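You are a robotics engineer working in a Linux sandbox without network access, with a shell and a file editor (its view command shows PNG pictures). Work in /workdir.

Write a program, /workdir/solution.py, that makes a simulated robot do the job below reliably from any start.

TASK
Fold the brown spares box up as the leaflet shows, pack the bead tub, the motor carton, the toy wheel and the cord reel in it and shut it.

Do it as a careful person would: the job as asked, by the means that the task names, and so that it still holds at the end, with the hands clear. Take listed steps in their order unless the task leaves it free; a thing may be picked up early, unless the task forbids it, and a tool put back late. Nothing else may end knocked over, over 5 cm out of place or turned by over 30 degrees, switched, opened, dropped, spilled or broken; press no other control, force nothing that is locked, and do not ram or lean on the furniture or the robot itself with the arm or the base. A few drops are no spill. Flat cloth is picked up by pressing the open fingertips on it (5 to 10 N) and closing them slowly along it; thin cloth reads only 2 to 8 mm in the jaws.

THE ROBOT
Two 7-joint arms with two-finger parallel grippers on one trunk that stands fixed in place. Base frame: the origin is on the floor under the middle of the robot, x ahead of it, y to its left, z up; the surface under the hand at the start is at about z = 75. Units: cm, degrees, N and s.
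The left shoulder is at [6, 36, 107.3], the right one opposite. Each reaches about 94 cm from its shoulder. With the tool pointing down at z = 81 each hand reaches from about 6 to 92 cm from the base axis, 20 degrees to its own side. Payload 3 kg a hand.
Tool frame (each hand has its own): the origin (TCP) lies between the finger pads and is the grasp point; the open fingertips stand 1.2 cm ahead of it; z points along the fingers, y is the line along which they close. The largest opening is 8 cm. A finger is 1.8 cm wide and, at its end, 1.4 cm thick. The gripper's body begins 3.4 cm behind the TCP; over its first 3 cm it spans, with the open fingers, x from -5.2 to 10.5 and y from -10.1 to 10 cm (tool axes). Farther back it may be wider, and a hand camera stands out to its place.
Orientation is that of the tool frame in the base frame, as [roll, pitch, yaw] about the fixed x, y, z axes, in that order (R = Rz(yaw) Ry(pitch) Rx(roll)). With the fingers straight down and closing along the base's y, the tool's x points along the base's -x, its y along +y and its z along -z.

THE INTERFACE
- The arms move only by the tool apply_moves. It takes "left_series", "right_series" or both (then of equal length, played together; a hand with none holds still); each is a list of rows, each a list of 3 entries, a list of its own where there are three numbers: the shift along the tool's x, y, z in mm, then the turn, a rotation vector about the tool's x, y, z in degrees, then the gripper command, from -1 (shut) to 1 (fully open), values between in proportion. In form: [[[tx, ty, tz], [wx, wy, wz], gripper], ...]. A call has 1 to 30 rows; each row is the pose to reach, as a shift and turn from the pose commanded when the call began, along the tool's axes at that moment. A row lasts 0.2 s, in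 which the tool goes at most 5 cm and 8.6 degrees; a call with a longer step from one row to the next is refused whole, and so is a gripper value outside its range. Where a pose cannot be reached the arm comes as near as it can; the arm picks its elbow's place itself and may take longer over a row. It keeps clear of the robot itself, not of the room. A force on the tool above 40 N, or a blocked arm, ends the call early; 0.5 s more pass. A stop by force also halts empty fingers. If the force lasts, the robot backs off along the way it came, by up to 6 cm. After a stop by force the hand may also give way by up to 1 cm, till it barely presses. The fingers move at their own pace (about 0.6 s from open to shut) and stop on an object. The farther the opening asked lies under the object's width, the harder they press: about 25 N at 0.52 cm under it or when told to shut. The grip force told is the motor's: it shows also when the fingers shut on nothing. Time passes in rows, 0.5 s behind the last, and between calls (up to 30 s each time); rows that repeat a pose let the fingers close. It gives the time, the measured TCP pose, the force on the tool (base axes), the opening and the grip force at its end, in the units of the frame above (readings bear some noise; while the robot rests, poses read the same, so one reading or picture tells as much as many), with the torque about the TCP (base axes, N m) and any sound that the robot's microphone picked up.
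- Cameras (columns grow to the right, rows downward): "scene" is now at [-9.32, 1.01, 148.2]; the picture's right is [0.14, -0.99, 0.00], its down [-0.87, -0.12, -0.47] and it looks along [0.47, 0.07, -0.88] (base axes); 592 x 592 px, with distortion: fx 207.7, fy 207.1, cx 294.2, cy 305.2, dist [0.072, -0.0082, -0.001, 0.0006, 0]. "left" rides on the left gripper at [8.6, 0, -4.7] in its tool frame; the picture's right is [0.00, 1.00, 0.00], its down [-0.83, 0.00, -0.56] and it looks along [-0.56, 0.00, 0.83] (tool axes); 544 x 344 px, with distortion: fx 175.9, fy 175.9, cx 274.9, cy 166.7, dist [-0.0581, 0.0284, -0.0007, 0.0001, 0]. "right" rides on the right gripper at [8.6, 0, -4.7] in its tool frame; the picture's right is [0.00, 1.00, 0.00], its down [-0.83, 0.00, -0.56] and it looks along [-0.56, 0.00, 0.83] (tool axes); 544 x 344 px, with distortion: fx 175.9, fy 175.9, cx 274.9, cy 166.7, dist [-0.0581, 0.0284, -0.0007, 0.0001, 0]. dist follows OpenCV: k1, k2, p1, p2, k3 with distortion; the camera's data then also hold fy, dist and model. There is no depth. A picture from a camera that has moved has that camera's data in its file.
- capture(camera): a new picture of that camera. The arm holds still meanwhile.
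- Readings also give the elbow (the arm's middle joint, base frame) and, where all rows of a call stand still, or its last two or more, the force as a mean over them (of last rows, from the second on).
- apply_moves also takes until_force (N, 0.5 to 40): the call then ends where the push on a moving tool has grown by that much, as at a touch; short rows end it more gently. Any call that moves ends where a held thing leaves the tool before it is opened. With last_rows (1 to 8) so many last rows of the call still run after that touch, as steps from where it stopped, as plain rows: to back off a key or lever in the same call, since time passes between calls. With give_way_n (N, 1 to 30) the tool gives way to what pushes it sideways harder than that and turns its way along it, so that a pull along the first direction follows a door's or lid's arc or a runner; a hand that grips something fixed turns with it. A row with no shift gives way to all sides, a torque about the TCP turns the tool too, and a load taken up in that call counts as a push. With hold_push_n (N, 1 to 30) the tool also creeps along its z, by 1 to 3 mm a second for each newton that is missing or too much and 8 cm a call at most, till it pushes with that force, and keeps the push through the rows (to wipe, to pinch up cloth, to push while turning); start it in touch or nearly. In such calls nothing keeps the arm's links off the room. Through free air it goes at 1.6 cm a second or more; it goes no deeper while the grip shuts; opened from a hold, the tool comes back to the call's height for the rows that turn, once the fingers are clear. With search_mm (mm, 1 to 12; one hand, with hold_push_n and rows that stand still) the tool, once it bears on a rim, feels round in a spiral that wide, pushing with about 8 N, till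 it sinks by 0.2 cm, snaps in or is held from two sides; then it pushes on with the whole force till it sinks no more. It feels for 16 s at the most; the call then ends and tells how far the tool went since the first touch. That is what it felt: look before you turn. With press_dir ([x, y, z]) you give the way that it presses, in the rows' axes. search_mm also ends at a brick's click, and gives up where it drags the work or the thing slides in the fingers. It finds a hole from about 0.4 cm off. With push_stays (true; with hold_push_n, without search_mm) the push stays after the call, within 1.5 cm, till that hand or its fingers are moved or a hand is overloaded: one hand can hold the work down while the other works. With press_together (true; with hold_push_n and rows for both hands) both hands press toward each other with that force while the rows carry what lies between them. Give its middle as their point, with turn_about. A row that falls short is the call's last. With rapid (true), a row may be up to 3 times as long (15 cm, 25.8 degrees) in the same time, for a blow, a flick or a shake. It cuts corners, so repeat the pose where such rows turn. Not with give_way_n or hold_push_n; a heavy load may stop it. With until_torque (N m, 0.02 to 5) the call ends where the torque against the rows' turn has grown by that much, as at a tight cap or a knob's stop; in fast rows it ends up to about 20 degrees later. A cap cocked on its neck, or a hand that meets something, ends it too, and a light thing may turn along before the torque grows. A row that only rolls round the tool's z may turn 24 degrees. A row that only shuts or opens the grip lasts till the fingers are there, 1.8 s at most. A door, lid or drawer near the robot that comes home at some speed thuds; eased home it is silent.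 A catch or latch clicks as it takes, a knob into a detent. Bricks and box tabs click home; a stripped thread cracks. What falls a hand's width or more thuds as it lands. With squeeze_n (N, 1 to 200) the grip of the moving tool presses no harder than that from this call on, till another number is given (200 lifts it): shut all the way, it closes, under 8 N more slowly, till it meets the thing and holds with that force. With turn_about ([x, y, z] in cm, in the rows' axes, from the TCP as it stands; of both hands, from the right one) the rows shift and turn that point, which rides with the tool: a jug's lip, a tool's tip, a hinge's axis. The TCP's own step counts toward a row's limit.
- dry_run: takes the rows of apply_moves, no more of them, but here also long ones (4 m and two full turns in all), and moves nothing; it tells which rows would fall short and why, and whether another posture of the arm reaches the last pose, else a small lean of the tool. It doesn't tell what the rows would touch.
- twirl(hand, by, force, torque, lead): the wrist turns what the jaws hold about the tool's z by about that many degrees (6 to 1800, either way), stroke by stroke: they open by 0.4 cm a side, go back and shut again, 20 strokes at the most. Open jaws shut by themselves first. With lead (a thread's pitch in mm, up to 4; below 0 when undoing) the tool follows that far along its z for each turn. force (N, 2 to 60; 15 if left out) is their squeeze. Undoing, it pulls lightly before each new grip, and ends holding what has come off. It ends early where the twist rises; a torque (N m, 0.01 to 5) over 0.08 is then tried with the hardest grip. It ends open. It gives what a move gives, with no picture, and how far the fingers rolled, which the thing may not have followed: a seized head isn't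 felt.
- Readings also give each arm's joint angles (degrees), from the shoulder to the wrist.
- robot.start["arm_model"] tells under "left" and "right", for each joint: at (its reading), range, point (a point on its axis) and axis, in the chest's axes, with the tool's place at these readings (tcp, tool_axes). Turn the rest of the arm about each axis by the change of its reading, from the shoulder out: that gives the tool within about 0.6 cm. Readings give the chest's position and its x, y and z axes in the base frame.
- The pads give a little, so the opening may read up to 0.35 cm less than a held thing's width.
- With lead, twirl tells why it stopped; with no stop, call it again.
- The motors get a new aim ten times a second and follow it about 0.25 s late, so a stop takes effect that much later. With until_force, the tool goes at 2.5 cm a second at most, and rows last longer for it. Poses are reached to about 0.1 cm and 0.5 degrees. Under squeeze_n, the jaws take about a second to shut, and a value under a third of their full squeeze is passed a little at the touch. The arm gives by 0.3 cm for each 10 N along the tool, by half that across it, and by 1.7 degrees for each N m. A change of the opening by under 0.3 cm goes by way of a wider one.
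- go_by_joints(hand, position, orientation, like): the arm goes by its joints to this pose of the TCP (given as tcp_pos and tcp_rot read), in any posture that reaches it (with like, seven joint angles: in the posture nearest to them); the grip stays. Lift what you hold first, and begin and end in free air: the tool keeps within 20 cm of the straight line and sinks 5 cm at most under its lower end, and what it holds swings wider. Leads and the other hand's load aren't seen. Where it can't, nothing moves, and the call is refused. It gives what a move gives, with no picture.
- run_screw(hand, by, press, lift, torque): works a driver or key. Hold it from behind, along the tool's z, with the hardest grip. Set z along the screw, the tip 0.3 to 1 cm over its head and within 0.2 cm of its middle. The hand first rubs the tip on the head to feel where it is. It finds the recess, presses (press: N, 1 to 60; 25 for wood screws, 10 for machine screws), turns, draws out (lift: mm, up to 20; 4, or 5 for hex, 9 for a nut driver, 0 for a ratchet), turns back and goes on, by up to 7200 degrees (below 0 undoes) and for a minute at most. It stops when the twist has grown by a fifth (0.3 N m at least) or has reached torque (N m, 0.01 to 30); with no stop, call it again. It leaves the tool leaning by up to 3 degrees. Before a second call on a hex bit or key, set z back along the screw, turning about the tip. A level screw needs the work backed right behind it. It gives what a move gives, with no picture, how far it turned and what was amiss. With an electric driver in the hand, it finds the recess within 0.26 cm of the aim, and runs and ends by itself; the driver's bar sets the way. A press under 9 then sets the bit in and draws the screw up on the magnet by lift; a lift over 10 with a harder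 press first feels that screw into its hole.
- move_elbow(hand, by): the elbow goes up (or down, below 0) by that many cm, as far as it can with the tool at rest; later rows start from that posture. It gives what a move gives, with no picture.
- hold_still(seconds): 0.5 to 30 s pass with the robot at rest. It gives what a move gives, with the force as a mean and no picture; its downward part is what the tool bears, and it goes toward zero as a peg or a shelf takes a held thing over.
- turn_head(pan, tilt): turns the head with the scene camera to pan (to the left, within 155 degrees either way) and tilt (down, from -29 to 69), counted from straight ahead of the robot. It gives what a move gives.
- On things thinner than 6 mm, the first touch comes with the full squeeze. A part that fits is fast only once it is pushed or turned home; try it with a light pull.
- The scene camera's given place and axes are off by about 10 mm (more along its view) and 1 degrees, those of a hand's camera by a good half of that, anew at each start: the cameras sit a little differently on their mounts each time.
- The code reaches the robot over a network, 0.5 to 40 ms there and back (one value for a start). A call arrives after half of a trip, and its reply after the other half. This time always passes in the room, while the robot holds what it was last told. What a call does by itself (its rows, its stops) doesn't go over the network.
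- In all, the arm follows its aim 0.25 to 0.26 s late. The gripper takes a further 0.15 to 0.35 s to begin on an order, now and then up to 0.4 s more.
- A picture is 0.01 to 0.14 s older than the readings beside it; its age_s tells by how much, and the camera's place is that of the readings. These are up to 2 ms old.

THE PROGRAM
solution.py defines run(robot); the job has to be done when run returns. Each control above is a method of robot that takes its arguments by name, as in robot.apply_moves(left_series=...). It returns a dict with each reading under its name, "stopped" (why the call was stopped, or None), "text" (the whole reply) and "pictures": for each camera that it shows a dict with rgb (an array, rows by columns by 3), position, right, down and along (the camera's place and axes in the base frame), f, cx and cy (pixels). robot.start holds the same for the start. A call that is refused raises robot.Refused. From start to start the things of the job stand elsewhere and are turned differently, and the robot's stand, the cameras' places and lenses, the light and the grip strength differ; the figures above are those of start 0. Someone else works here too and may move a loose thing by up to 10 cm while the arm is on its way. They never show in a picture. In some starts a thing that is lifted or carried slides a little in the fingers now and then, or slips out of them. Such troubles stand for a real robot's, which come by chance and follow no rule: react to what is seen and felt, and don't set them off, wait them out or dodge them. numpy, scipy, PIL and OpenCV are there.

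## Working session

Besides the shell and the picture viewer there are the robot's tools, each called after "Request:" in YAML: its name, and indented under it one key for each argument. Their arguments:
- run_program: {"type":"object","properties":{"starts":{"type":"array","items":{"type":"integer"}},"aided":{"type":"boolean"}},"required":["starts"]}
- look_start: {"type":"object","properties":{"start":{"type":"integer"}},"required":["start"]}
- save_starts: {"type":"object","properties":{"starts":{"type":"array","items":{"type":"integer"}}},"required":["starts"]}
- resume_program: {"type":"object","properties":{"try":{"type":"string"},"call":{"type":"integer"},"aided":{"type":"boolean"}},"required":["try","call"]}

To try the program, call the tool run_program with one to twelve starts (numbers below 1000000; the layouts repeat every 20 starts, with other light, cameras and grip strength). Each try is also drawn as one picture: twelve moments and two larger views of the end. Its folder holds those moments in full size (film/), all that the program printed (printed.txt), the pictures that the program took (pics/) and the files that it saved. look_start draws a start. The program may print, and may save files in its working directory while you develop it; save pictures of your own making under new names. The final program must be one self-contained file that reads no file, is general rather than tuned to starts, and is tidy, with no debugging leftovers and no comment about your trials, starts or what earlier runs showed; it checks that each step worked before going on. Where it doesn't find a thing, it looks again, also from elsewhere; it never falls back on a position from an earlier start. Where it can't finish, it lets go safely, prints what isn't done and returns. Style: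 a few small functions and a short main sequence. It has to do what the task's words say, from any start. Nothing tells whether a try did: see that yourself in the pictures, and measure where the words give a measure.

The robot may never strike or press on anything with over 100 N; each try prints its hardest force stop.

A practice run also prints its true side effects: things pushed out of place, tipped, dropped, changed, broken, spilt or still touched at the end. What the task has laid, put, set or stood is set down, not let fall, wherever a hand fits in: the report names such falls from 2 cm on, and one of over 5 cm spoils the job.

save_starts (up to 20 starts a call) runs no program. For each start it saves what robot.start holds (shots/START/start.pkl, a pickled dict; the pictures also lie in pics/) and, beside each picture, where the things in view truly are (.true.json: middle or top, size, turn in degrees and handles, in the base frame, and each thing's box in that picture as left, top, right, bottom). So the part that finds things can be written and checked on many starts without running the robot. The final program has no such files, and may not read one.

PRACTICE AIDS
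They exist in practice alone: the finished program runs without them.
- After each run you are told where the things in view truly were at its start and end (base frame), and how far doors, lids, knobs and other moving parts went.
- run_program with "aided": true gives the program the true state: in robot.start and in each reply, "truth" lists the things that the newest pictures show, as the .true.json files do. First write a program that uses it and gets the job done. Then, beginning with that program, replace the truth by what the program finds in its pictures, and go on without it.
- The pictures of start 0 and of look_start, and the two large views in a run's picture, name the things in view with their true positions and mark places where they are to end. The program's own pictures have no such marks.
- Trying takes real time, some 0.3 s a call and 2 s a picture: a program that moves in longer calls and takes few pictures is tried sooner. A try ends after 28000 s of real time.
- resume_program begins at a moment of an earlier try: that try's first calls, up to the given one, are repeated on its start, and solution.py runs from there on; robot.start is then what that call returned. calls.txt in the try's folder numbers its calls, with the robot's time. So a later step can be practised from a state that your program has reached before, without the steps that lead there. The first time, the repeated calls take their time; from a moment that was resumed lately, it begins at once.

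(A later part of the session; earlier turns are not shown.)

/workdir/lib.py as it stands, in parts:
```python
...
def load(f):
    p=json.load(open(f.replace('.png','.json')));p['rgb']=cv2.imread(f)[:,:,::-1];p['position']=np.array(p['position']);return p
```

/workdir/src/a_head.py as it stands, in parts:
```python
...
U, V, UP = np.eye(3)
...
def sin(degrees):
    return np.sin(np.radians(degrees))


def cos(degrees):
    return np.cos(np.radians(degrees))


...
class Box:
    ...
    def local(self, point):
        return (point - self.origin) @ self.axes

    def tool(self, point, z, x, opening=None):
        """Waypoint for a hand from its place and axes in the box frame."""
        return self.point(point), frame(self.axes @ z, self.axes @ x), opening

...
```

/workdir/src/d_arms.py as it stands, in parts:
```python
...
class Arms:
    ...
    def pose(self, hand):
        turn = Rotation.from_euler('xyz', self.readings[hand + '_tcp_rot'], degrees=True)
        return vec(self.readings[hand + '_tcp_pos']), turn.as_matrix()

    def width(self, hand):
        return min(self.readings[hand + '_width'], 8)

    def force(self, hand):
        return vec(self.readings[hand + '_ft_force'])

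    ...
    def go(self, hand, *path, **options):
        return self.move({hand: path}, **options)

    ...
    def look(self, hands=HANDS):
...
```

```bash
cd /workdir && cat src/b_vision.py src/c_things.py; cat build.py dbg.py lg.sh show.py
```

```text
# ---------------------------------------------------------------- seeing

class View:
    """A hand camera's picture, with its colours relative to the bench."""

    def __init__(self, picture, hand, bench_tint=None):
        self.hand, self.picture = hand, picture
        self.rgb = picture['rgb'].astype(np.float32)
        self.mount = np.zeros(6)
        logs = np.log(cv2.GaussianBlur(self.rgb, (0, 0), 0.8) + 4)
        tint = logs[..., :1] - logs[..., 1:]
        if bench_tint is None:
            grid = np.mgrid[48:72:1, 0:45:1, 0:1].reshape(3, -1).T * (1, HANDS[hand], 1)
            pixels = self.project(grid + BENCH * UP)
            light = sample(logs, pixels).sum(-1)
            bench_tint = np.median(sample(tint, pixels)[light > np.percentile(light, 70)], axis=0)
        self.bench_tint = bench_tint
        self.red_green, self.red_blue = np.moveaxis(tint - bench_tint, -1, 0)
        self.brown = (np.clip((self.red_blue - 0.1) / 0.12, 0, 1) * (self.red_blue < 0.7)
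                      * np.clip((self.red_green - 0.02) / 0.04, 0, 1))

    def project(self, points, mount=None):
        """Pixels of base-frame points; mount is the camera's shift and turn on its bracket."""
        p, mount = self.picture, self.mount if mount is None else mount
        local = (points - p['position']) @ vec(p['right'], p['down'], p['along']).T - mount[:3]
        local = local @ Rotation.from_rotvec(mount[3:], degrees=True).as_matrix()
        x, y = np.moveaxis(np.clip(local[..., :2] / np.maximum(local[..., 2:], 1), -2, 2), -1, 0)
        k1, k2, p1, p2, k3 = p['dist']
        r = x * x + y * y
        gain = 1 + r * (k1 + r * (k2 + r * k3))
        return np.stack([p['cx'] + p['f'] * (x * gain + 2 * p1 * x * y + p2 * (r + 2 * x * x)),
                         p['cy'] + p['fy'] * (y * gain + p1 * (r + 2 * y * y) + 2 * p2 * x * y)], -1)

    def shows(self, pixels, margin=0):
        size = vec(self.brown.shape[::-1])
        return np.all((pixels > margin) & (pixels < size - 1 - margin), axis=-1)


def sample(image, pixels):
    rows = pixels.astype(np.float32).reshape(len(pixels), -1, 2)
    values = cv2.remap(image, rows, None, cv2.INTER_LINEAR)
    return values.reshape(pixels.shape[:-1] + image.shape[2:])


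def rim_points(outline, step=0.8):
    """Points along a panel's edges on both faces, each followed by one a little farther on."""
    corners = np.column_stack([outline, np.zeros(len(outline))])
    pairs = []
    for a, b in zip(corners, np.roll(corners, -1, axis=0)):
        count = int(np.linalg.norm(b - a) / step) + 1
        pairs += [[a + (b - a) * (i + k) / count + z * UP for k in (0.5, 0.6)]
                  for z in (0, CARD) for i in range(count)]
    return np.reshape(pairs, (-1, 3))


def face_points(outline, step=1.5):
    grid = np.mgrid[-13.5:14:step, -19:34:step].reshape(2, -1).T
    inside = [cv2.pointPolygonTest(np.float32(outline), tuple(p), False) > 0 for p in grid]
    return np.column_stack([grid, np.full(len(grid), CARD / 2)])[inside]


RIMS = {name: rim_points(panel[3]) for name, panel in PANELS.items()}
FACES = {name: face_points(panel[3]) for name, panel in PANELS.items()}


def silhouette(view, box, zoom=3):
    """Mask of the modelled box in a view, enlarged by zoom."""
    mask = np.zeros(np.multiply(view.brown.shape, zoom), np.uint8)
    for name, (axes, shift) in box.panel_frames().items():
        corners = np.pad(PANELS[name][3], ((0, 0), (0, 1)))
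        points = np.vstack([corners, corners + CARD * UP, RIMS[name]]) @ axes.T + shift
        hull = cv2.convexHull(np.round(view.project(points) * zoom).astype(np.int32))
        cv2.fillConvexPoly(mask, hull, 1)
    return mask


def contour(view, box):
    """Indices, pixels and outward normals of the rim points that lie on the silhouette."""
    pixels, onward = view.project(box.place(RIMS)).reshape(-1, 2, 2).transpose(1, 0, 2)
    along = onward - pixels
    normals = along[:, ::-1] * (1, -1) / (np.linalg.norm(along, axis=1, keepdims=True) + 1e-9)
    mask = silhouette(view, box).astype(np.float32)
    covered = lambda *steps: np.mean([sample(mask, 3 * (pixels + k * normals)) for k in steps], 0)
    normals[covered(1, 3) > covered(-1, -3)] *= -1
    free = (covered(0.6, 2, 4) < 0.1) & (covered(-1, -3) > 0.9) & view.shows(pixels, 6)
    return np.flatnonzero(free), pixels[free], normals[free]


def card_edges(view, box, reach):
    """Where the card really ends near the modelled contour: indices, pixels, normals."""
    index, pixels, normals = contour(view, box)
    if not len(index):
        return index, pixels, normals
    ray = lambda start, steps: start[:, None] + normals[:, None] * steps[:, None]
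    steps = np.arange(-reach - 3.0, reach + 4)
    brown = sample(view.brown, ray(pixels, steps))
    drop = cv2.filter2D(brown, -1, np.float32([[1, 1, 1, 0, -1, -1, -1]]) / 3)[:, 3:-3]
    best = np.argmax(drop - 0.01 * abs(steps[3:-3]), axis=1)
    pixels = pixels + normals * steps[3 + best, None]
    colours = sample(view.rgb, ray(pixels, np.arange(-3, 3.1, 0.5)))
    inside, outside = colours[:, :2].mean(1, keepdims=True), colours[:, -2:].mean(1, keepdims=True)
    contrast = np.sum((inside - outside) ** 2, -1) + 1
    card = np.clip(np.sum((colours - outside) * (inside - outside), -1) / contrast, 0, 1)
    pixels = pixels + normals * (card.sum(1, keepdims=True) / 2 - 3.25)
    good = (drop.max(1) > 0.5) & view.shows(pixels, 4) & (outside.sum((1, 2)) > inside.sum((1, 2)))
    return index[good], pixels[good], normals[good]


def search(views, box, reach, step, turns):
    """The place near the box's supposed one at which it covers most brown."""
    shifts = np.mgrid[-reach:reach + 0.1:step, -reach:reach + 0.1:step, 0:1].reshape(3, -1).T
    scores = []
    for turn in turns:
        points = box.at(box.x, box.y, box.yaw + turn).place(FACES)[::3] + shifts[:, None]
        brown = np.max([sample(view.brown, view.project(points)) for view in views], axis=0)
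        scores.append(brown.mean(1) - 0.004 * np.linalg.norm(shifts, axis=1) / step)
    turn, shift = np.unravel_index(np.argmax(scores), np.shape(scores))
    return box.at(*(box.origin + shifts[shift])[:2], box.yaw + turns[turn])


def fit(views, box, loose=None, calibrate=False):
    """Fit the box's place, its loose creases {name: doubt} and, if asked, the camera mounts.

    Returns the box and the share of its contour that agrees with the pictures.
    """
    loose = loose or {}
    start = vec([box.x, box.y, box.yaw] + [box.folds[name] for name in loose] + [0] * 12 * calibrate)
    doubt = vec([3, 3, 10] + list(loose.values()) + [0.5] * 12 * calibrate)

    def unpack(values):
        mounts = dict(zip(HANDS, values[-12:].reshape(2, 6))) if calibrate else {}
        return box.at(*values[:3]).folded(dict(zip(loose, values[3:]))), mounts

    def misfit(values):
        trial, mounts = unpack(values)
        rims = trial.place(RIMS)[::2]
        return np.concatenate([
            np.sum((view.project(rims[index], mounts.get(view.hand)) - pixels) * normals, 1)
            for view, (index, pixels, normals) in zip(views, edges)])

    values = start
    for reach in (14, 10, 6, 4, 3):
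        edges = [card_edges(view, unpack(values)[0], reach) for view in views]
        soften = lambda e: np.sign(e) * np.sqrt(np.log1p((e * 4 / reach) ** 2)) * reach / 4
        values = least_squares(lambda v: np.append(soften(misfit(v)), (v - start) / doubt),
                               values, x_scale=doubt, max_nfev=6).x
        for view in views:
            view.mount = unpack(values)[1].get(view.hand, view.mount)
    found = unpack(values)[0]
    expected = sum(len(contour(view, found)[0]) for view in views)
    return found, np.sum(abs(misfit(values)) < 1.5) / max(expected, 50)


def borne_out(views, box, name, former):
    """False if the pictures show that panel at its former angle rather than as the box has it."""
    votes = []
    for view in views:
        now, before = (silhouette(view, b, 1) for b in (box, box.folded({name: former})))
        votes.extend(((view.brown > 0.5) == now)[now != before])
    return abs(box.folds[name] - former) < 25 or len(votes) < 30 or np.mean(votes) > 0.6


def find_blank(views):
    """The flat blank, anywhere on the bench before the robot."""
    rough = search(views, Box(56, 0, 0, 1), 27, 3, np.arange(-90, 270, 10))
    box = search(views, rough, 3, 1, np.arange(-8, 9, 4))
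    side = 1 if box.yaw < 90 else -1
    return Box(box.x, box.y, box.yaw - 90 * (1 - side), side)



# name: tint of its top (red over green, red over blue), that patch's sides, height, width in the jaws
THINGS = {
    'bead tub': ((0.18, -0.7), (4.6, 4.6), 2.6, 4.6),
    'motor carton': ((-0.48, -1.0), (4.0, 5.6), 2.6, 4.0),
    'toy wheel': ((0.2, 1.4), (2.6, 2.8), 2.0, 5.4),
    'cord reel': ((0.8, 0.84), (3.8, 3.8), 2.6, 3.8)}


def likeness(view, name, pixels):
    """How strongly the pixels have the colour of the thing's top: about 1, and 0 for other hues."""
    tint = THINGS[name][0]
    seen = sample(np.dstack([view.red_green, view.red_blue]), pixels) / np.dot(tint, tint)
    return seen @ tint * (abs(seen @ (tint[1], -tint[0])) < 0.25)


def spot(views, name, base=0.0, step=0.15):
    """A thing's (x, y, direction of its long side) by the colour of its top, or None."""
    _, sides, height, _ = THINGS[name]
    grid = np.mgrid[15:95:step, -80:80:step, 0:1][..., 0].transpose(1, 2, 0)
    found = []
    for view in views:
        pixels = view.project(grid + (BENCH + base + height) * UP)
        seen = likeness(view, name, pixels)
        for blob in cv2.findContours(np.uint8(seen > 0.55), cv2.RETR_EXTERNAL, cv2.CHAIN_APPROX_NONE)[0]:
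            left, top, width, length = cv2.boundingRect(blob)
            if seen[top:top + length, left:left + width].max() < 0.75:
                continue
            corners = cv2.boxPoints(cv2.minAreaRect(blob))[:, ::-1] * step + grid[0, 0, :2]
            short, long = sorted(np.diff(corners[:3], axis=0), key=np.linalg.norm)
            misfit = abs(np.log((np.linalg.norm([short, long], axis=1) + step) / sides)).sum()
            if misfit < 0.8 and view.shows(pixels[blob[:, 0, 1], blob[:, 0, 0]], 3).all():
                found.append((misfit, *corners.mean(0), np.degrees(np.arctan2(*long[::-1]))))
    return vec(min(found)[1:]) if found else None


def find_edge(views):
    """The x of the bench's front edge, along which runs a pale yellow strip."""
    grid = np.mgrid[15:55:0.1, -50:50:0.5, 0:1][..., 0].transpose(1, 2, 0) + BENCH * UP
    yellow = []
    for view in views:
        pixels = view.project(grid)
        hidden = (sample(view.brown, pixels) > 0.3) | ~view.shows(pixels, 3)
        yellow.append(np.ma.array(sample(view.red_blue - 2.5 * view.red_green, pixels), mask=hidden))
    profile = np.ma.median(np.ma.hstack(yellow), axis=1).filled(0)
    strip = np.minimum(*[np.correlate(profile, np.repeat(weights, [8, 24, 8]))
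                         for weights in ([-1 / 8, 1 / 24, 0], [0, 1 / 24, -1 / 8])])
    expect(strip.max() > 0.025, 'the edge of the bench was not found')
    return grid[np.argmax(strip) + 8, 0, 0]
# build.py [final | quiet | RUN CALL 'job body']
import sys,glob
src=''.join(open(f).read() for f in sorted(glob.glob('/workdir/src/*.py')))
a=sys.argv[1:]
if a[:1]!=['final']:
    src+=open('/workdir/dbg.py').read()
    if a[:1]==['quiet']: src+='VERBOSE=False\n'
    elif a:
        log=open(glob.glob(f'/workdir/runs/{a[0]}*/**/log.txt',recursive=True)[0]).read().split('\n')
        st=[l.split() for l in log if l.startswith('@@') and int(l.split()[1])<=int(a[1])][-1]
        src+=f"STATE={st[2]!r}; CALL={a[1]}\n"
        if a[2].startswith('@'):   # @first_step[:last_step]
            f,_,t=a[2][1:].partition(':')
            src+=f"N=[s[0].__name__ for s in STEPS]; STEPS=STEPS[N.index({f!r}):{'N.index(%r)+1'%t if t else ''}]\nsurvey=restore\n"
        else:
            src+="def _run(robot):\n    arms=Arms(robot); box=restore(arms)\n"+''.join('    '+l+'\n' for l in a[2].split('\n'))
open('/workdir/solution.py','w').write(src); compile(src,'s','exec')

# ======== debugging wrapper (not part of the final program)
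import sys, time, pickle, base64
np.set_printoptions(precision=1,suppress=True,linewidth=220)
SHORT={'left side':'LS','right side':'RS','left front ear':'LFE','right front ear':'RFE','left back ear':'LBE','right back ear':'RBE','front wall':'FW','wall top':'WT','inner wall':'IW','back wall':'BW','lid':'LID','left lid wing':'LW','right lid wing':'RW','lid flap':'FL'}
class Log:
    def __init__(s,robot): s.r=robot; s.start=robot.start; s.Refused=robot.Refused; s.n=0; s.T={}; s.box=None; s.last={}; s.shown={}; s.take(robot.start)
    def take(s,r):
        s.last={**s.last,**r}
        for t in r.get('truth',[]) or []: s.T[t['name'].replace('brown spares box ','')]=t
    def state(s):
        out={}
        for n,t in s.T.items():
            if n in SHORT: out[SHORT[n]]=f"{t['now']:.0f}"
            elif n=='brown spares box': out['box']=f"{t['centre']},{t['yaw']:.0f},{t['tilt']}".replace(' ','')
            elif n=='leaflet': out['LEAF']=str(t['centre'][:2]).replace(' ','')
            elif n in THINGS: out[n.split()[1]]=f"{t['centre']},{t['tilt']}".replace(' ','')
        new=' '.join(f'{k}={v}' for k,v in sorted(out.items()) if s.shown.get(k)!=v and not (v.lstrip('-').isdigit() and k in s.shown and abs(int(v)-int(s.shown[k]))<2))
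        for kv in new.split(): s.shown[kv.split('=')[0]]=kv.split('=')[1]
        return new
    def __getattr__(s,name):
        def call(**kw):
            f=sys._getframe(1)
            while f.f_code.co_name in ('move','go','shift','grip','wait','look','rise','<lambda>','<listcomp>','hold_down'): f=f.f_back
            r=getattr(s.r,name)(**kw); s.n+=1; s.take(r); L=s.last
            hands=[h for h in HANDS if h+'_series' in kw or kw.get('hand')==h]
            info=' '.join(f"{h[0].upper()}{(s.box.local(vec(L[h+'_tcp_pos'])) if s.box else vec(L[h+'_tcp_pos']))}f{np.linalg.norm(L[h+'_ft_force']):.0f}w{L[h+'_width']:.2f}" for h in hands)
            heard=r['text'].partition('heard:')[2].partition('\n')[0]
            line=f"{s.n} {f.f_code.co_name}:{f.f_lineno} {name[:3]} {' '.join(info.split())} {s.state()} {'HEARD'+heard if heard else ''} {'STOP '+r['stopped'][:110] if r.get('stopped') else ''}"
            if JOINTS: line+=' '+' '.join(str(np.round(L[h+'_joint angles']).astype(int).tolist()).replace(' ','') for h in hands)
            s.lines.append(line)
            if ('STOP' in line and 'as was asked' not in line and not ('left the tool' in line and 'set_down' not in line)) or (heard and 'click' not in heard): print(line)
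            return r
        return call
    lines=[]
JOINTS=True
_fit,_locate,_survey,_spot=fit,locate,survey,spot
def fit(*a,**k):
    r=_fit(*a,**k); LOG.share=r[1]; return r
def report(tag,box,arms):
    t=LOG.T.get('brown spares box'); LOG.box=box
    err=vec(box.x-t['centre'][0],box.y-t['centre'][1],(box.yaw-t['yaw']+90)%180-90) if t else ''
    m={'FW':'front','WT':'top','IW':'inner','BW':'back','LID':'lid','FL':'flap'}
    for c,s in (('R',box.side),('L',-box.side)): m|={c+'S':('side',s),c+'W':('wing',s),c+'FE':('ear',s,-1),c+'BE':('ear',s,1)}
    tr={SHORT[n]:t['now'] for n,t in LOG.T.items() if n in SHORT}
    ch=' '.join(f"{k}{box.folds[v]:.0f}"+(f"/{tr[k]:.0f}" if k in tr else '') for k,v in m.items() if (k in tr and abs(tr[k]-box.folds[v])>5) or abs(box.folds[v]-LOG.__dict__.get('prev',{}).get(v,0))>8)
    LOG.prev=box.folds
    line=f"{LOG.n} {tag} {vec(box.x,box.y,box.yaw)} e{err} sh{LOG.share:.2f} {ch}"; LOG.lines.append('## '+line)
    if VERBOSE: print(line)
    LOG.lines.append('@@ %d '%LOG.n+base64.b64encode(pickle.dumps((box.x,box.y,box.yaw,box.side,box.folds,arms.tints,arms.mounts,arms.bench_edge))).decode())
def locate(arms,*a,**k):
    r=_locate(arms,*a,**k); report('at',r[0],arms); LOG.views=r[1]; return r
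def survey(arms):
    r=_survey(arms); report(f'edge {arms.bench_edge:.1f}',r,arms); return r
def spot(views,name,*a,**k):
    p=_spot(views,name,*a,**k); t=LOG.T.get(name)
    LOG.lines.append(f"## spot {name} {p} err {np.array2string(vec(*(p[:2]-t['centre'][:2]),(p[2]-t['yaw']+90)%180-90),precision=2) if t and p is not None else ''}"); return p
_Stuck_init=Stuck.__init__
def _init(s,m): _Stuck_init(s,m); LOG.lines.append('!! '+m); print(LOG.n,'!!',m)
Stuck.__init__=_init
_arr=Arms.check_arrival
def check_arrival(self,hand,exact):
    want=self.aim[hand]
    try: _arr(self,hand,exact)
    except Stuck:
        print('  short',want[0]-self.aim[hand][0],np.degrees(Rotation.from_matrix(want[1].T@self.aim[hand][1]).magnitude()).round(),LOG.lines[-2],[l for l in self.readings['text'].split('\n') if not l.startswith(('left','right','chest','head','t:'))])
        LOG.r.apply_moves(**{hand+'_series':[[[0,0,0],[0,0,0],self.aim[hand][2]/4-1]]}) if 0 else 0
        print('  ',LOG.r.dry_run(**{hand+'_series':[[[0,0,0],[0,0,0],1],[[0,0,.1],[0,0,0],1]]})['text'],LOG.r.dry_run(**{hand+'_series':[self.relative(hand,want)]})['text'],self.readings['left_elbow'],self.readings['right_elbow']); raise
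Arms.check_arrival=check_arrival
def votes_of(views,box,name,former):
    votes=[]
    for view in views:
        now,before=(silhouette(view,b,1) for b in (box,box.folded({name:former})))
        votes.extend(((view.brown>0.5)==now)[now!=before])
    return f"{name}:{len(votes)}/{np.mean(votes) if votes else -1:.2f}".replace(' ','').replace("'",'')
_borne,_perform,_likeness=borne_out,perform,likeness
def borne_out(views,box,name,former):
    LOG.lines.append('## vote+ '+votes_of(views,box,name,former)); return _borne(views,box,name,former)
def perform(arms,box,step,folds,tol):
    LOG.lines.append(f'## STEP {step.__name__} from {LOG.n}')
    if 'views' in LOG.__dict__:
        for name in folds: LOG.lines.append('## vote- '+votes_of(LOG.views,box.folded(folds),name,box.folds[name]))
    return _perform(arms,box,step,folds,tol)
def likeness(view,name,pixels):
    r=_likeness(view,name,pixels)
    if r.size<99: LOG.lines.append(f'## cling {name} {r[0]:.2f}' if r.size==1 else f'## there {name} {np.mean(r>0.55):.2f}')
    return r
_run=run
def restore(arms):
    x,y,yaw,side,folds,arms.tints,arms.mounts,arms.bench_edge=pickle.loads(base64.b64decode(STATE)); LOG.box=Box(x,y,yaw,side,folds); LOG.prev=folds; LOG.n=CALL
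    return LOG.box
def run(robot):
    global LOG
    LOG=Log(robot)
    try: _run(LOG)
    finally: open('log.txt','w').write('\n'.join(LOG.lines)+'\n')
VERBOSE=True
#!/bin/bash
# lg.sh RUN [from [to]] : the log without the looking calls
grep -v '^@@' /workdir/runs/$1*/log.txt | grep -v " overlook:\| station:" | awk -v a=${2:-0} -v b=${3:-9999} '{n=($1=="##"||$1=="!!")?n:$1} n>=a&&n<=b' | sed 's/ app / /; s/STOP stopped in/STOP/; s/the force on the tool changed by as.*/touch/; s/  */ /g' | cut -c1-${W:-210}
import sys,cv2,glob,numpy as np,json
# show.py run [ids...] : mosaic of program pictures
d=glob.glob(f'/workdir/runs/{sys.argv[1]}*')[0]
fs=sorted(glob.glob(d+'/pics/*.png'))[3:]
a=sys.argv[2:]
if a and a[0] in('scene','left','right'): fs=[f for f in fs if a[0] in f.split('/')[-1]]; a=a[1:]
if a: fs=eval(f'fs[{a[0]}]')
ims=[]
for f in fs:
    im=cv2.imread(f)
    if 'scene' in f:
        from lib import *
        p=load(f); u,v=proj(p,(52,0,80)); w=int(p['f']*0.42); h=int(w*344/544)
        im=cv2.resize(cv2.getRectSubPix(im,(2*w,2*h),(float(u),float(v))),(544,344),interpolation=cv2.INTER_CUBIC)
    else: im=im[::-1,::-1].copy()
    im=np.clip(im*1.25,0,255).astype('u1')
    cv2.putText(im,f.split('/')[-1][:-4],(3,14),0,0.5,(0,255,255),1); ims.append(im)
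n=3 if len(ims)>4 else 2
while len(ims)%n: ims.append(ims[0]*0)
out=np.vstack([np.hstack(ims[i:i+n]) for i in range(0,len(ims),n)])
if n==2: out=cv2.resize(out,None,fx=1.4,fy=1.4,interpolation=cv2.INTER_CUBIC)
cv2.imwrite('/workdir/v/a.png',out)
```

```bash
cd /workdir && ls runs | tail -20; grep -n "## STEP" runs/080_start100/printed.txt; W=220 ./lg.sh 080_start100 235 275
```

```text
074_start38
075_start38
076_start21
076_start26
076_start34
076_start38
077_start34
078_start34
079_start102
079_start109
079_start111
079_start112
079_start115
079_start117
080_start100
080_start102
080_start104
080_start116
080_start119
081_start100
240 crease_inner_wall:710 L[ 0.1 -16.2 6.9]f1w2.95 R[ 0. 21.5 11.8]f1w7.99 [8,13,10,147,63,24,-40] [8,9,16,144,28,25,-95]
241 crease_inner_wall:712 R[ 0.1 21.4 2.4]f1w7.99 [8,25,17,140,35,12,-103]
242 crease_inner_wall:712 R[ 0. 21.4 1.7]f11w7.98 box=[48.3,5.8,75.1],-177,0 [8,26,17,140,34,11,-104]
243 crease_inner_wall:713 L[ 0.1 -12.1 8.5]f0w2.99 FW=55 box=[48.3,5.7,75.2],-177,0 [11,12,12,146,61,23,-32]
244 crease_inner_wall:714 L[ 0.1 -12.1 8.5]f1w0.25 FW=63 [11,12,12,146,61,23,-32]
245 crease_inner_wall:716 L[ -0.1 -10.8 6. ]f4w0.25 FW=36 IW=86 WT=12 box=[48.4,5.8,75.1],-177,0 [58,31,-22,124,-26,61,58]
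246 crease_inner_wall:718 hol IW=88 
247 crease_inner_wall:719 L[ 0.1 -12.7 7.2]f2w0.25 FW=41 IW=48 WT=1 box=[48.3,5.7,75.2],-177,0 [33,14,-9,147,6,20,21]
248 crease_inner_wall:720 L[ 0.1 -12.7 7.2]f1w4.28 [33,13,-9,147,6,20,21]
249 crease_inner_wall:721 L[ 0.2 -12.8 11.9]f1w4.28 [34,6,-11,147,2,27,24]
250 roll_front:755 L[ -0. -19. 7.5]f0w4.28 [23,11,-8,149,57,25,-34]
251 roll_front:756 L[ 0. -7.6 6.2]f4w4.24 FW=90 IW=88 LFE=90 RFE=90 WT=10 box=[48.3,5.7,75.1],-177,0 [30,18,0,141,60,19,-24]
252 roll_front:756 L[-0.1 -7.5 4. ]f12w1.70 IW=125 WT=37 box=[48.3,5.7,75.2],-177,0 [54,24,-22,140,26,20,13]
253 roll_front:757 R[-0. 21.4 4.2]f0w7.99 WT=43 [9,22,16,141,33,15,-101]
254 seat_tabs:729 L[-0. -7.9 2.9]f11w1.21 IW=122 WT=53 box=[48.3,5.9,75.1],-177,0 [53,25,-20,140,28,18,11]
255 seat_tabs:731 L[ 0. -7.8 2.5]f14w1.26 IW=120 box=[48.3,5.8,75.2],-177,0 [52,26,-19,139,28,18,11]
256 seat_tabs:731 L[-0. -7.8 2.4]f21w1.14 IW=114 WT=63 box=[48.3,5.8,75.1],-177,0 [55,26,-22,139,25,19,14]
257 seat_tabs:731 L[-0. -7.8 2.4]f30w1.14 IW=110 WT=69 [57,27,-24,139,24,20,16]
258 seat_tabs:731 L[-0. -7.8 2.4]f31w1.19 [59,28,-26,138,22,21,18]
259 seat_tabs:731 L[-0.1 -7.8 2.3]f34w1.22 box=[48.3,5.7,75.1],-177,0 [62,28,-28,138,20,22,21]
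260 seat_tabs:731 L[-0.1 -7.8 2.3]f32w1.22 [62,28,-28,138,20,22,21]
261 seat_tabs:731 L[-0.1 -7.7 2.4]f36w1.38 BW=-1 IW=108 box=[48.3,5.7,75.2],-177,1 [58,27,-24,138,23,20,17]
262 seat_tabs:731 L[-0.1 -7.8 2.4]f37w1.23 IW=110 box=[48.3,5.7,75.1],-177,0 [62,28,-28,137,20,22,21]
263 seat_tabs:731 L[-0.1 -7.7 2.4]f29w1.48 IW=108 box=[48.3,5.7,75.4],-177,2 [55,27,-22,139,25,19,15]
264 seat_tabs:731 L[-0.1 -7.7 2.4]f7w1.31 box=[48.3,5.6,75.1],-177,0 STOP row 3 (left hand): the held thing left the tool; the commanded pose is now the measured one [60,28,-26,138,20,21,20]
265 seat_tabs:731 L[-0.3 -7.6 2.4]f5w1.26 box=[48.4,5.6,75.1],-177,0 STOP row 8 (left hand): the force on the tool passed its limit at 42 N (the readings are from after the [59,28,-26,138,20,21,20]
!! a hand met something
266 let_go:524 L[-0.3 -7.5 2.4]f5w3.31 IW=100 WT=65 [59,28,-26,138,20,21,19]
267 let_go:525 L[-0.1 -7.3 7.2]f1w3.31 FW=88 LID=2 WT=51 box=[48.2,6.6,78.6],-177,8 [65,20,-32,140,13,27,25]
268 let_go:524 R[-0. 21.4 4.2]f1w7.99 [9,22,16,141,33,15,-101]
269 let_go:525 R[ 0. 22.7 9. ]f1w7.99 LS=88 [8,13,15,144,31,21,-99]
270 let_go:527 L[-0.1 -7.3 22. ]f1w3.30 R[ 0.1 22.6 21.9]f1w7.99 IW=95 WT=48 box=[48.2,8.2,90.5],-177,30 [70,-3,-40,137,-9,48,40] [8,-6,13,143,24,41,-90]
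## 276 at [47.4 11.9 3.7] e[-0.2 -0.1 0.7] sh0.98 FW112/50 WT-42/39 IW-47/71
```

```bash
cd /workdir && for r in 079_start109 079_start115 079_start112 079_start117 080_start102 080_start104 080_start116; do echo "== $r"; grep -v '^@@' runs/$r/log.txt | grep -B3 "seat_tabs" | grep -v "^--" | sed 's/ app / /; s/\[[-0-9,]*\]$//' | cut -c1-150; done; ls runs/080_start100 runs/080_start100/film
```

```text
== 079_start109
224 roll_front:753 R[ 0. -7.6 6.2]f3w4.26 FW=89 IW=90 LFE=90 RFE=90 WT=9   
225 roll_front:753 R[-0.1 -7.6 4.2]f15w1.39 IW=124 WT=44   
226 roll_front:754 L[ 0. 21.3 4.2]f1w7.98 FW=91 WT=52 box=[58.7,-5.8,75.2],-3,0   
227 seat_tabs:726 R[-0. -7.8 2.9]f11w0.91 IW=121 WT=58 box=[58.7,-5.9,75.2],-3,0   
228 seat_tabs:728 R[-0.1 -7.8 2.5]f11w0.97    
229 seat_tabs:728 R[-0.1 -7.9 2.5]f17w0.92 IW=118 WT=61 box=[58.7,-5.9,75.1],-3,0   
230 seat_tabs:728 R[-0.2 -7.8 2.4]f23w0.97 IW=111 WT=69 box=[58.8,-5.9,75.1],-2,0   
231 seat_tabs:728 R[-0.2 -7.8 2.3]f24w1.04 IW=106 WT=74   
232 seat_tabs:728 R[-0.2 -7.8 2.3]f30w1.10 IW=100 WT=80 HEARD click, click  
233 seat_tabs:732 R[-0.1 -7.8 2.5]f0w1.00 box=[58.7,-5.9,75.3],-2,1   
234 seat_tabs:733 R[-0.1 -7.8 2.5]f1w3.00 box=[58.7,-5.9,75.1],-2,0   
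== 079_start115
243 roll_front:753 R[ 0. -7.6 6.3]f4w4.25 FW=90 IW=88 LFE=90 RFE=90 WT=10 box=[53.7,-5.5,75.1],-2,0   
244 roll_front:753 R[-0. -7.5 4.4]f22w1.73 IW=125 WT=34   
245 roll_front:754 L[-0. 21.4 4.2]f1w7.98 IW=122 WT=46   
246 seat_tabs:726 R[-0.1 -7.9 2.7]f7w1.17 WT=54 box=[53.6,-5.6,75.1],-2,0   
247 seat_tabs:728 R[-0.1 -7.9 2.5]f14w1.19 IW=120   
248 seat_tabs:728 R[-0.1 -7.8 2.5]f20w1.08 WT=59 box=[53.7,-5.5,75.1],-2,0   
249 seat_tabs:728 R[-0.2 -7.9 2.3]f23w1.06 IW=104 WT=76   
250 seat_tabs:728 R[-0.2 -7.9 2.3]f26w1.04 IW=101 WT=80 HEARD click, click  
251 seat_tabs:732 R[-0. -7.8 2.5]f1w0.97 box=[53.6,-5.4,75.3],-2,1   
252 seat_tabs:733 R[-0. -7.8 2.5]f1w3.01 WT=78 box=[53.6,-5.4,75.1],-2,0   
== 079_start112
252 roll_front:753 L[-0. -7.6 6.3]f4w4.29 FW=90 IW=88 LFE=90 RFE=90 WT=9 box=[48.7,6.7,75.1],-178,0   
253 roll_front:753 L[-0.1 -7.4 4.1]f17w1.75 IW=124 WT=36 box=[48.8,6.7,75.1],-178,0   
254 roll_front:754 R[ 0.1 21.4 4.4]f1w7.97 IW=122 WT=49 box=[48.7,6.8,75.1],-178,0   
255 seat_tabs:726 L[-0.1 -7.8 2.7]f9w1.05 WT=56   
256 seat_tabs:728 L[-0.1 -7.8 2.5]f12w1.04 IW=119 WT=58   
257 seat_tabs:728 L[-0.1 -7.9 2.4]f16w0.96 IW=113 WT=67   
258 seat_tabs:728 L[-0.2 -7.8 2.3]f21w0.96 IW=107 WT=73 box=[48.8,6.8,75.1],-178,0   
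259 seat_tabs:728 L[-0.2 -7.8 2.3]f27w1.04 IW=101 WT=80 HEARD click, click  
260 seat_tabs:732 L[ 0. -7.8 2.6]f1w0.94 box=[48.5,6.7,75.3],-179,1   
261 seat_tabs:733 L[ 0. -7.8 2.6]f1w2.95 WT=78 box=[48.5,6.7,75.1],-179,0   
== 079_start117
231 roll_front:753 L[-0.1 -7.5 6.2]f4w4.27 FW=90 IW=87 LFE=91 RFE=90 WT=10   
232 roll_front:753 L[-0.1 -7.5 4.1]f16w1.63 IW=125 WT=37 box=[47.7,7.2,75.2],179,0   
233 roll_front:754 R[ 0.2 21.1 4.2]f1w8.03 IW=122 WT=47   
234 seat_tabs:726 L[-0.2 -7.8 2.8]f12w1.00 WT=56 box=[47.7,7.2,75.1],179,0   
235 seat_tabs:728 L[-0.2 -7.9 2.5]f14w1.07 IW=120 box=[47.7,7.3,75.1],179,0   
236 seat_tabs:728 L[-0.2 -7.9 2.5]f22w1.02 IW=116 WT=63 box=[47.7,7.2,75.1],179,0   
237 seat_tabs:728 L[-0.2 -7.9 2.3]f22w1.01 IW=106 WT=74   
238 seat_tabs:728 L[-0.2 -7.9 2.3]f29w1.05 IW=100 WT=80 HEARD click, click  
239 seat_tabs:732 L[-0.1 -7.8 2.6]f0w0.97 box=[47.6,7.2,75.3],179,1   
240 seat_tabs:733 L[-0. -7.8 2.6]f1w2.97 WT=78 box=[47.6,7.2,75.1],179,0   
== 080_start102
248 roll_front:756 L[-0. -7.7 6.4]f3w4.28 FW=90 IW=84 LFE=91 RFE=90 WT=10 box=[43.3,5.7,75.1],-177,0   
249 roll_front:756 L[-0.1 -7.6 4.1]f15w1.58 IW=125 WT=38 box=[43.3,5.7,75.2],-177,0   
250 roll_front:757 R[ 0. 21.4 4.3]f0w7.99 IW=123 WT=44 box=[43.3,5.7,75.1],-177,0   
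251 seat_tabs:729 L[-0.2 -7.8 2.8]f9w1.06 IW=121 WT=55 box=[43.3,5.6,75.1],-177,0   
252 seat_tabs:731 L[-0.1 -7.8 2.5]f11w1.16    
253 seat_tabs:731 L[-0.1 -7.8 2.5]f16w1.05 IW=117 WT=61 box=[43.3,5.5,75.1],-177,0   
254 seat_tabs:731 L[-0.1 -7.8 2.3]f21w0.98 IW=110 WT=70   
255 seat_tabs:731 L[-0.1 -7.8 2.3]f26w1.00 IW=100 WT=80 HEARD click, click  
256 seat_tabs:735 L[ 0.1 -7.9 2.8]f1w1.01 box=[43.1,5.6,75.6],-177,0   
257 seat_tabs:736 L[ 0.1 -7.9 2.8]f0w3.00 box=[43.1,5.6,75.2],-177,0   
== 080_start104
258 roll_front:756 L[ 0. -7.6 6.1]f4w4.28 FW=90 IW=92 LFE=91 RFE=90 WT=10   
259 roll_front:756 L[-0. -7.4 4.1]f15w1.90 IW=124 WT=34   
260 roll_front:757 R[ 0.1 21.5 4.2]f1w8.01 WT=45   
261 seat_tabs:729 L[-0. -7.9 2.6]f8w1.09 IW=121 WT=56   
262 seat_tabs:731 L[-0. -7.8 2.5]f11w1.11 box=[58.2,5.5,75.2],-178,0   
263 seat_tabs:731 L[-0.1 -7.9 2.5]f19w1.02 IW=116 WT=63 box=[58.2,5.4,75.1],-178,0   
264 seat_tabs:731 L[-0.1 -7.9 2.4]f20w1.01 IW=110 WT=70   
265 seat_tabs:731 L[-0.1 -7.8 2.3]f27w1.07 IW=101 WT=80 HEARD click, click  
266 seat_tabs:735 L[ 0.1 -7.8 2.5]f1w0.96 box=[58.0,5.4,75.3],-178,1   
267 seat_tabs:736 L[ 0. -7.8 2.6]f0w2.97 WT=78 box=[58.1,5.4,75.1],-178,0   
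== 080_start116
237 roll_front:756 L[-0. -7.6 6.2]f4w4.30 FW=90 IW=90 LFE=91 WT=10 box=[63.9,5.7,75.1],-179,0   
238 roll_front:756 L[-0. -7.2 4.3]f17w2.31 IW=121 WT=29   
239 roll_front:757 R[ 0. 21.4 4.3]f2w7.99 IW=124 WT=37 box=[63.9,5.7,75.2],-179,0   
240 seat_tabs:729 L[-0.1 -7.9 2.9]f11w1.29 IW=122 WT=52 box=[63.9,5.8,75.1],-179,0   
241 seat_tabs:731 L[-0.1 -7.7 2.5]f10w1.29 box=[63.8,5.7,75.1],-179,0   
242 seat_tabs:731 L[-0.1 -7.8 2.5]f19w1.15 IW=119 WT=58 box=[63.9,5.7,75.1],-179,0   
243 seat_tabs:731 L[-0.1 -7.8 2.4]f22w1.08 IW=113 WT=66   
244 seat_tabs:731 L[-0.3 -7.7 2.3]f24w1.08 IW=103 WT=77 box=[64.0,5.6,75.1],-179,0   
245 seat_tabs:731 L[-0.3 -7.8 2.3]f26w1.10 IW=100 WT=80 HEARD click, click  
246 seat_tabs:735 L[-0. -7.8 2.6]f0w0.96 box=[63.7,5.6,75.4],-179,1   
247 seat_tabs:736 L[-0. -7.8 2.7]f0w3.07 WT=78 box=[63.7,5.7,75.1],-179,0   
runs/080_start100:
calls.txt
film
film.png
log.txt
pics
printed.txt
solution.py

runs/080_start100/film:
00_0s.png
01_24s.png
02_48s.png
03_72s.png
04_97s.png
05_125s.png
06_167s.png
07_223s.png
08_287s.png
09_356s.png
10_442s.png
11_539s.png
```

```bash
cd /workdir && cat runs/080_start100/printed.txt | cut -c1-200; W=200 ./lg.sh 080_start100 150 240 | grep -v "^## vote\| cap " | sed 's/\[[-0-9,]*\]//g'
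```

```text
265 seat_tabs:731 app L[-0.3 -7.6 2.4]f5w1.26 box=[48.4,5.6,75.1],-177,0  STOP stopped in row 8 (left hand): the force on the tool passed its limit at 42 N (the readings are from after the  [59,28,-26
265 !! a hand met something
272 station:452 app L[ 1.2 -12.2 25.9]f1w7.96 R[ 3. 23.9 26.1]f1w7.99 FW=50 IW=71 LFE=88 LS=85 RFE=88 WT=39 box=[47.6,12.0,75.1],-177,0 HEARD thud  [68,-16,-42,141,-19,55,43] [7,-16,12,146,24,48,-90]
281 !! the inner wall is not between the fingers
297 !! the inner wall is not between the fingers
Stopped because the inner wall is not between the fingers. Not done: roll front, raise back, fold flap, turn lid to robot, fold wings, pack, turn lid aside, shut lid
150 raise_near_side:614 R[6.7 2. 3.4]f7w7.99 FW=0 RBE=-5 RFE=-5 RS=138 box=[41.7,5.6,75.1],-178,0 
151 raise_near_side:614 R[5.3 1.9 3.9]f11w7.98 RBE=-18 RFE=-18 RS=144 box=[41.8,5.6,75.1],-178,0 
152 raise_near_side:615 hol RBE=-24 RFE=-24 
153 raise_near_side:616 R[11.5 2. 4.4]f0w7.98 RBE=-11 RFE=-11 RS=86 box=[41.7,5.6,75.1],-178,0 
## 159 at [41.5 5.5 2.4] e[-0.1 -0.1 0.4] sh0.83 RS82/86 RFE4/-11 RBE2/-11 LS14/12
## STEP raise_far_side from 159
160 raise_far_side:627 L[-15.8 0. 1.5]f1w7.97 R[10.3 3.1 1.7]f1w7.98  
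161 raise_far_side:629 L[-7.3 -0. 4.7]f4w7.95 LS=123 RBE=-4 RS=96 box=[41.1,5.6,75.1],-177,0 
162 raise_far_side:630 L[-6.4 -0. 3.9]f10w7.98 LBE=-5 LFE=-5 LS=139 
163 raise_far_side:631 hol LBE=-13 LFE=-12 LS=142 
164 raise_far_side:632 L[-11.5 -0. 4.9]f1w7.98 LBE=-1 LFE=-1 LS=85 RBE=-8 RS=86 box=[41.4,5.6,75.2],-177,0 
165 raise_far_side:633 L[-12.4 -4. 16.8]f1w7.98 
166 raise_far_side:634 R[3.3 3. 1.7]f1w7.97 box=[48.4,6.0,75.2],-177,0 
167 raise_far_side:635 R[6.4 3.1 1.8]f1w7.97 
## 173 at [48.3 5.9 2.9] e[-0.1 -0.1 -0.1] sh0.91 RFE4/-11 RBE3/-8 LS84/84
## STEP fold_front_ears from 173
174 fold_ears:643 L[ -0. -14. 15.2]f1w7.98 R[ 0.1 20. 9.3]f1w7.97  
175 fold_ears:644 R[-0.1 20. 2.1]f1w7.97 
176 fold_ears:644 R[-0.1 20. 1.5]f11w7.97 box=[48.4,6.0,75.1],-177,0 
177 fold_ears:651 L[ 8.2 -12.4 4.3]f1w4.47 box=[48.4,6.0,75.2],-177,0 
178 fold_ears:652 L[ 8.2 -12.4 4.3]f1w0.26 RFE=4 RS=90 
179 fold_ears:654 L[ 5.4 -4.6 4.3]f4w0.26 RFE=135 
180 fold_ears:656 L[ 6.4 -3.9 4.3]f5w0.27 RFE=150 box=[48.4,6.0,75.1],-177,0 
181 fold_ears:657 hol 
182 fold_ears:660 L[ 4. -8. 4.3]f3w0.26 RFE=88 box=[48.4,6.0,75.2],-177,0 
183 fold_ears:661 L[ 4. -8. 4.3]f1w2.96 RS=87 box=[48.4,6.0,75.1],-177,0 
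184 fold_ears:662 L[ 4. -7.9 10.2]f1w2.96 
185 fold_ears:651 L[ -8.6 -12.4 4.2]f0w4.47 box=[48.4,6.0,75.2],-177,0 
186 fold_ears:652 L[ -8.6 -12.4 4.2]f1w0.26 LS=90 
187 fold_ears:654 L[-5.4 -4.7 4.3]f4w0.26 LFE=135 box=[48.3,6.0,75.2],-177,0 
188 fold_ears:656 L[-6.4 -4. 4.3]f8w0.27 LFE=149 box=[48.4,5.9,75.2],-177,0 
189 fold_ears:657 hol 
190 fold_ears:660 L[-4. -7.9 4.3]f4w0.27 LFE=88 box=[48.3,5.9,75.2],-177,0 
191 fold_ears:661 L[-4. -7.9 4.3]f1w2.94 LS=85 
192 fold_ears:662 L[-4. -8. 10.]f0w2.94 
## 198 at [48.3 5.9 3.2] e[-0. -0. 0.2] sh0.92 RBE3/-8
## STEP fold_back_ears from 198
199 fold_ears:643 L[ 0.1 -17. 9.2]f1w7.97 R[-0.1 14.1 15.2]f0w7.97  
200 fold_ears:644 L[ -0. -17.1 2. ]f1w7.97 
201 fold_ears:644 L[ -0. -17. 1.5]f11w7.97 
202 fold_ears:651 R[-8.7 12.4 4.4]f1w4.51 
203 fold_ears:652 R[-8.6 12.5 4.4]f2w0.28 LS=90 
204 fold_ears:654 R[-5.4 4.5 4.4]f6w0.30 LBE=135 box=[48.4,5.9,75.1],-177,0 
205 fold_ears:656 R[-6.4 3.7 4.4]f4w0.26 LBE=151 box=[48.3,5.9,75.1],-177,0 
206 fold_ears:657 hol 
207 fold_ears:660 R[-4. 8. 4.4]f3w0.27 LBE=88 box=[48.4,5.9,75.2],-177,0 
208 fold_ears:661 R[-4.1 8. 4.2]f0w2.99 LS=85 
209 fold_ears:662 R[-4.1 8. 10. ]f1w2.99 
210 fold_ears:651 R[ 8.5 12.4 4.2]f1w4.47 
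211 fold_ears:652 R[ 8.4 12.4 4.3]f2w0.23 RBE=3 RS=89 box=[48.3,5.9,75.2],-177,0 
212 fold_ears:654 R[5.4 4.5 4.3]f2w0.23 RBE=136 box=[48.3,5.8,75.2],-177,0 
213 fold_ears:656 R[6.3 3.8 4.3]f2w0.28 RBE=150 
214 fold_ears:657 hol 
215 fold_ears:660 R[4.1 8. 4.4]f3w0.25 RBE=88 
216 fold_ears:661 R[4.1 8. 4.4]f1w2.95 RS=87 
217 fold_ears:662 R[ 4. 8.1 10. ]f1w2.95 
## 223 at [48.2 5.8 2.9] e[-0.1 -0. -0.1] sh0.96 
## STEP raise_front from 223
224 raise_front:679 L[ 1. -20.1 11.2]f1w0.00 R[ 9.6 2.1 10. ]f1w4.51  
225 raise_front:680 L[ 1. -23. 1.8]f1w0.00 R[8.6 2. 2.8]f1w4.51  
226 raise_front:682 R[8.6 2. 2.8]f1w0.29 RS=90 box=[48.2,5.8,75.2],-177,0 
227 raise_front:684 R[8.7 1.9 9.1]f1w0.29 RS=72 box=[47.8,5.8,78.9],-177,18 
228 raise_front:685 L[ 1. -19.5 1.8]f1w0.00 box=[47.8,5.8,78.9],-177,17 
229 raise_front:686 L[ 1. -19.2 3.1]f1w0.00 R[8.6 2. 2.8]f4w0.29 FW=13 IW=6 RS=90 WT=6 box=[48.2,5.7,75.2],-177,1  
230 raise_front:687 L[ 1.1 -9.7 10.3]f2w0.00 FW=84 box=[48.2,5.7,75.1],-177,0 
231 raise_front:688 L[ 0.9 -18.5 4.8]f1w0.00 FW=40 IW=1 WT=1 
232 raise_front:689 L[ 1. -22.5 4.8]f1w0.00 
233 raise_front:690 R[8.6 2. 2.8]f1w4.50 RS=87 
## 239 at [48.2 5.7 2.9] e[-0. -0. -0.1] sh0.95 FW42/40
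## STEP roll_front from 239
240 crease_inner_wall:710 L[ 0.1 -16.2 6.9]f1w2.95 R[ 0. 21.5 11.8]f1w7.99  
```

```bash
cd /workdir && cat > /tmp/b.txt <<'EOF'
hand=box.front_hand
seat = lambda z, roll=0, u=0, v=0: box.tool((u, -7.82+v, z), -UP * cos(roll) - V * sin(roll), U, 0)
def st(t): print(t, np.array2string(box.local(arms.pose(hand)[0]),precision=2), arms.force(hand)@box.axes, arms.width(hand), arms.readings[hand+'_gripper_force'], [LOG.T.get(n,{}).get('now') for n in ('front wall','wall top','inner wall','left side','right side','left front ear','right front ear')], arms.heard)
arms.go(hand, *[seat(3)] * 6, seat(2.4), speed=1.5, squeeze_n=9); st('a')
z=2.0
for roll in (0,0,0,0,0,0):
    arms.go(hand, seat(z, roll), speed=1, turn=8, squeeze_n=9); st(roll)
    if 'click' in arms.heard: break
    z -= min(0.25, 0.03 * (34 - arms.force(hand)[2]))
arms.look()
EOF
python3 build.py 080_start100 253 "$(cat /tmp/b.txt)"; python3 - <<'EOF'
import json,glob
f=glob.glob('/workdir/shots/0/pics/*scene*.true.json')
print(f)
for t in json.load(open(f[0])):
    print(t) if isinstance(t,dict) else print(t)
EOF
```

```text
['/workdir/shots/0/pics/000_scene.true.json']
time_s
things
```

Request:
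resume_program:
  try: "080_start100"
  call: 253
  aided: true

```text
start 100: the program ran to its end; ended at 462 s after 9 calls; force stops 0; side effects: spares front is still touched; spares inner is still touched; spares roll is still touched; picture: runs/082_start100/film.png
truly, at the start (base frame, cm): brown spares box middle [47.1, 7.1, 75.1], turned -147.0 degrees; bead tub middle [51.6, 43.5, 76.3], turned 126.0 degrees; brown spares box inside top [47.2, 7.0, 75.3], turned -147.0 degrees; motor carton middle [50.9, 32.9, 76.3], turned -175.0 degrees; toy wheel middle [58.0, -34.1, 76.0], turned 44.0 degrees; cord reel middle [36.0, -24.1, 76.3], turned 169.0 degrees; brown spares box left front ear middle [50.8, 22.3, 75.1], turned to -0.0 degrees (shut 90.0, open 0.0); brown spares box right lid wing middle [50.1, -16.5, 75.1], turned to 0.0 degrees (shut 90.0, open 0.0); brown spares box lid flap middle [63.9, -18.9, 75.1], turned to 0.0 degrees (shut 90.0, open 0.0); brown spares box lid middle [58.5, -10.7, 75.1], turned to 0.0 degrees (shut 90.0, open 0.0); brown spares box left side middle [56.6, 13.2, 75.1], turned to -0.0 degrees (shut 90.0, open 0.0); brown spares box right back ear middle [43.4, -8.0, 75.1], turned to 0.0 degrees (shut 90.0, open 0.0); brown spares box left lid wing middle [67.3, -5.4, 75.1], turned to 0.0 degrees (shut 90.0, open 0.0); brown spares box back wall middle [53.0, -2.0, 75.1], turned to -0.0 degrees (shut 90.0, open 0.0); brown spares box front wall middle [41.2, 16.2, 75.1], turned to -0.0 degrees (shut 90.0, open 0.0); brown spares box wall top middle [39.6, 18.7, 75.1], turned to -0.0 degrees (shut 90.0, open 0.0)
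truly, at the end (base frame, cm): brown spares box middle [48.3, 5.9, 75.2], turned -177.0 degrees; bead tub middle [51.0, 49.0, 76.3], turned 126.0 degrees; brown spares box inside top [48.3, 5.7, 75.4], turned -177.0 degrees; motor carton middle [59.2, 53.0, 76.3], turned -174.0 degrees; toy wheel middle [51.2, -49.0, 76.0], turned 50.0 degrees; cord reel middle [58.7, -53.0, 76.3], turned 169.0 degrees; brown spares box front wall middle [47.8, 14.1, 77.8], turned to 90.0 degrees (shut 90.0, open 0.0); brown spares box inner wall middle [47.9, 13.2, 78.1], turned to 110.2 degrees (shut 90.0, open 0.0); brown spares box wall top middle [47.8, 13.8, 80.6], turned to 65.4 degrees (shut 90.0, open 0.0); brown spares box lid middle [49.4, -15.2, 75.2], turned to -0.0 degrees (shut 90.0, open 0.0); brown spares box right front ear middle [42.1, 13.4, 77.9], turned to 89.6 degrees (shut 90.0, open 0.0); brown spares box lid flap middle [49.9, -25.0, 75.2], turned to 0.1 degrees (shut 90.0, open 0.0); brown spares box right lid wing middle [39.2, -16.1, 75.2], turned to 0.2 degrees (shut 90.0, open 0.0); brown spares box left lid wing middle [59.6, -15.0, 75.2], turned to 1.1 degrees (shut 90.0, open 0.0); brown spares box back wall middle [48.8, -4.9, 75.3], turned to -0.7 degrees (shut 90.0, open 0.0); brown spares box right side middle [39.5, 5.5, 77.9], turned to 88.1 degrees (shut 90.0, open 0.0)
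truly, parts that move: brown spares box left front ear turns from 90 (shut) to 0 (open) degrees: -0 at the start, -0 to -0 on the way, -0 at the end; brown spares box right lid wing turns from 90 (shut) to 0 (open) degrees: 0 at the start, 0 to 0.2 on the way, 0.2 at the end; brown spares box lid flap turns from 90 (shut) to 0 (open) degrees: 0 at the start, 0 to 0.1 on the way, 0.1 at the end; brown spares box lid turns from 90 (shut) to 0 (open) degrees: 0 at the start, 0 to 0.1 on the way, -0 at the end; brown spares box left side turns from 90 (shut) to 0 (open) degrees: -0 at the start, -0 to -0 on the way, -0 at the end; brown spares box right back ear turns from 90 (shut) to 0 (open) degrees: 0 at the start, 0 to 0 on the way, 0 at the end; brown spares box left lid wing turns from 90 (shut) to 0 (open) degrees: 0 at the start, 0 to 1.1 on the way, 1.1 at the end; brown spares box back wall turns from 90 (shut) to 0 (open) degrees: -0 at the start, -0.7 to -0 on the way, -0.7 at the end
a [ 0.04 -7.9   2.54] [ 1.7 -2.9 13.2] 1.25 7.4 [90.4, 53.2, 121.4, None, 87.6, None, 89.9] 
0 [ 0.02 -7.9   2.51] [ 3.5 -5.5 24.1] 1.25 8.0 [90.4, 54.7, 120.2, None, 87.7, None, 89.9] 
0 [ 0.01 -7.93  2.49] [ 4.3 -4.5 30.5] 1.18 7.6 [90.3, 56.6, 119.0, None, 87.8, None, 89.8] 
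0 [-0.   -7.89  2.45] [ 6.6 -7.7 35.1] 1.25 8.3 [90.3, 59.8, 115.5, None, 87.9, None, 89.8] 
0 [-0.01 -7.91  2.44] [ 4.8 -5.9 31.5] 1.24 8.1 [90.0, 61.4, 114.3, None, 88.0, None, 89.6] 
0 [-0.02 -7.89  2.42] [ 3.8 -7.4 34.4] 1.26 9.2 [90.0, 63.5, 112.1, None, 88.0, None, 89.6] 
0 [-0.02 -7.88  2.41] [ 2.9 -7.  33.4] 1.27 8.8 [90.0, 65.2, 110.4, None, 88.1, None, 89.6]
```

```bash
cd /workdir && cat > /tmp/b.txt <<'EOF'
hand=box.front_hand
seat = lambda z, roll=0, u=0, v=0: box.tool((u, -7.82+v, z), -UP * cos(roll) - V * sin(roll), U, 0)
def st(t): print(t, np.array2string(box.local(arms.pose(hand)[0]),precision=2), arms.force(hand)@box.axes, arms.width(hand), arms.readings[hand+'_gripper_force'], [LOG.T.get(n,{}).get('now') for n in ('front wall','wall top','inner wall','right side','right front ear')], arms.heard)
arms.go(hand, *[seat(3)] * 6, seat(2.4), speed=1.5, squeeze_n=9); st('a')
z=2.0
for roll,sq in ((0,4),(2,4),(4,4),(6,4),(6,10),(6,20),(6,30),(6,4),(6,4),(3,20),(3,4),(6,4)):
    arms.go(hand, seat(z, roll), speed=1, turn=8, squeeze_n=sq); st((roll,sq))
    if 'click' in arms.heard: break
    z -= min(0.25, 0.03 * (30 - arms.force(hand)[2]))
arms.look()
EOF
python3 build.py 080_start100 253 "$(cat /tmp/b.txt)"
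```

```text
(no output)
```

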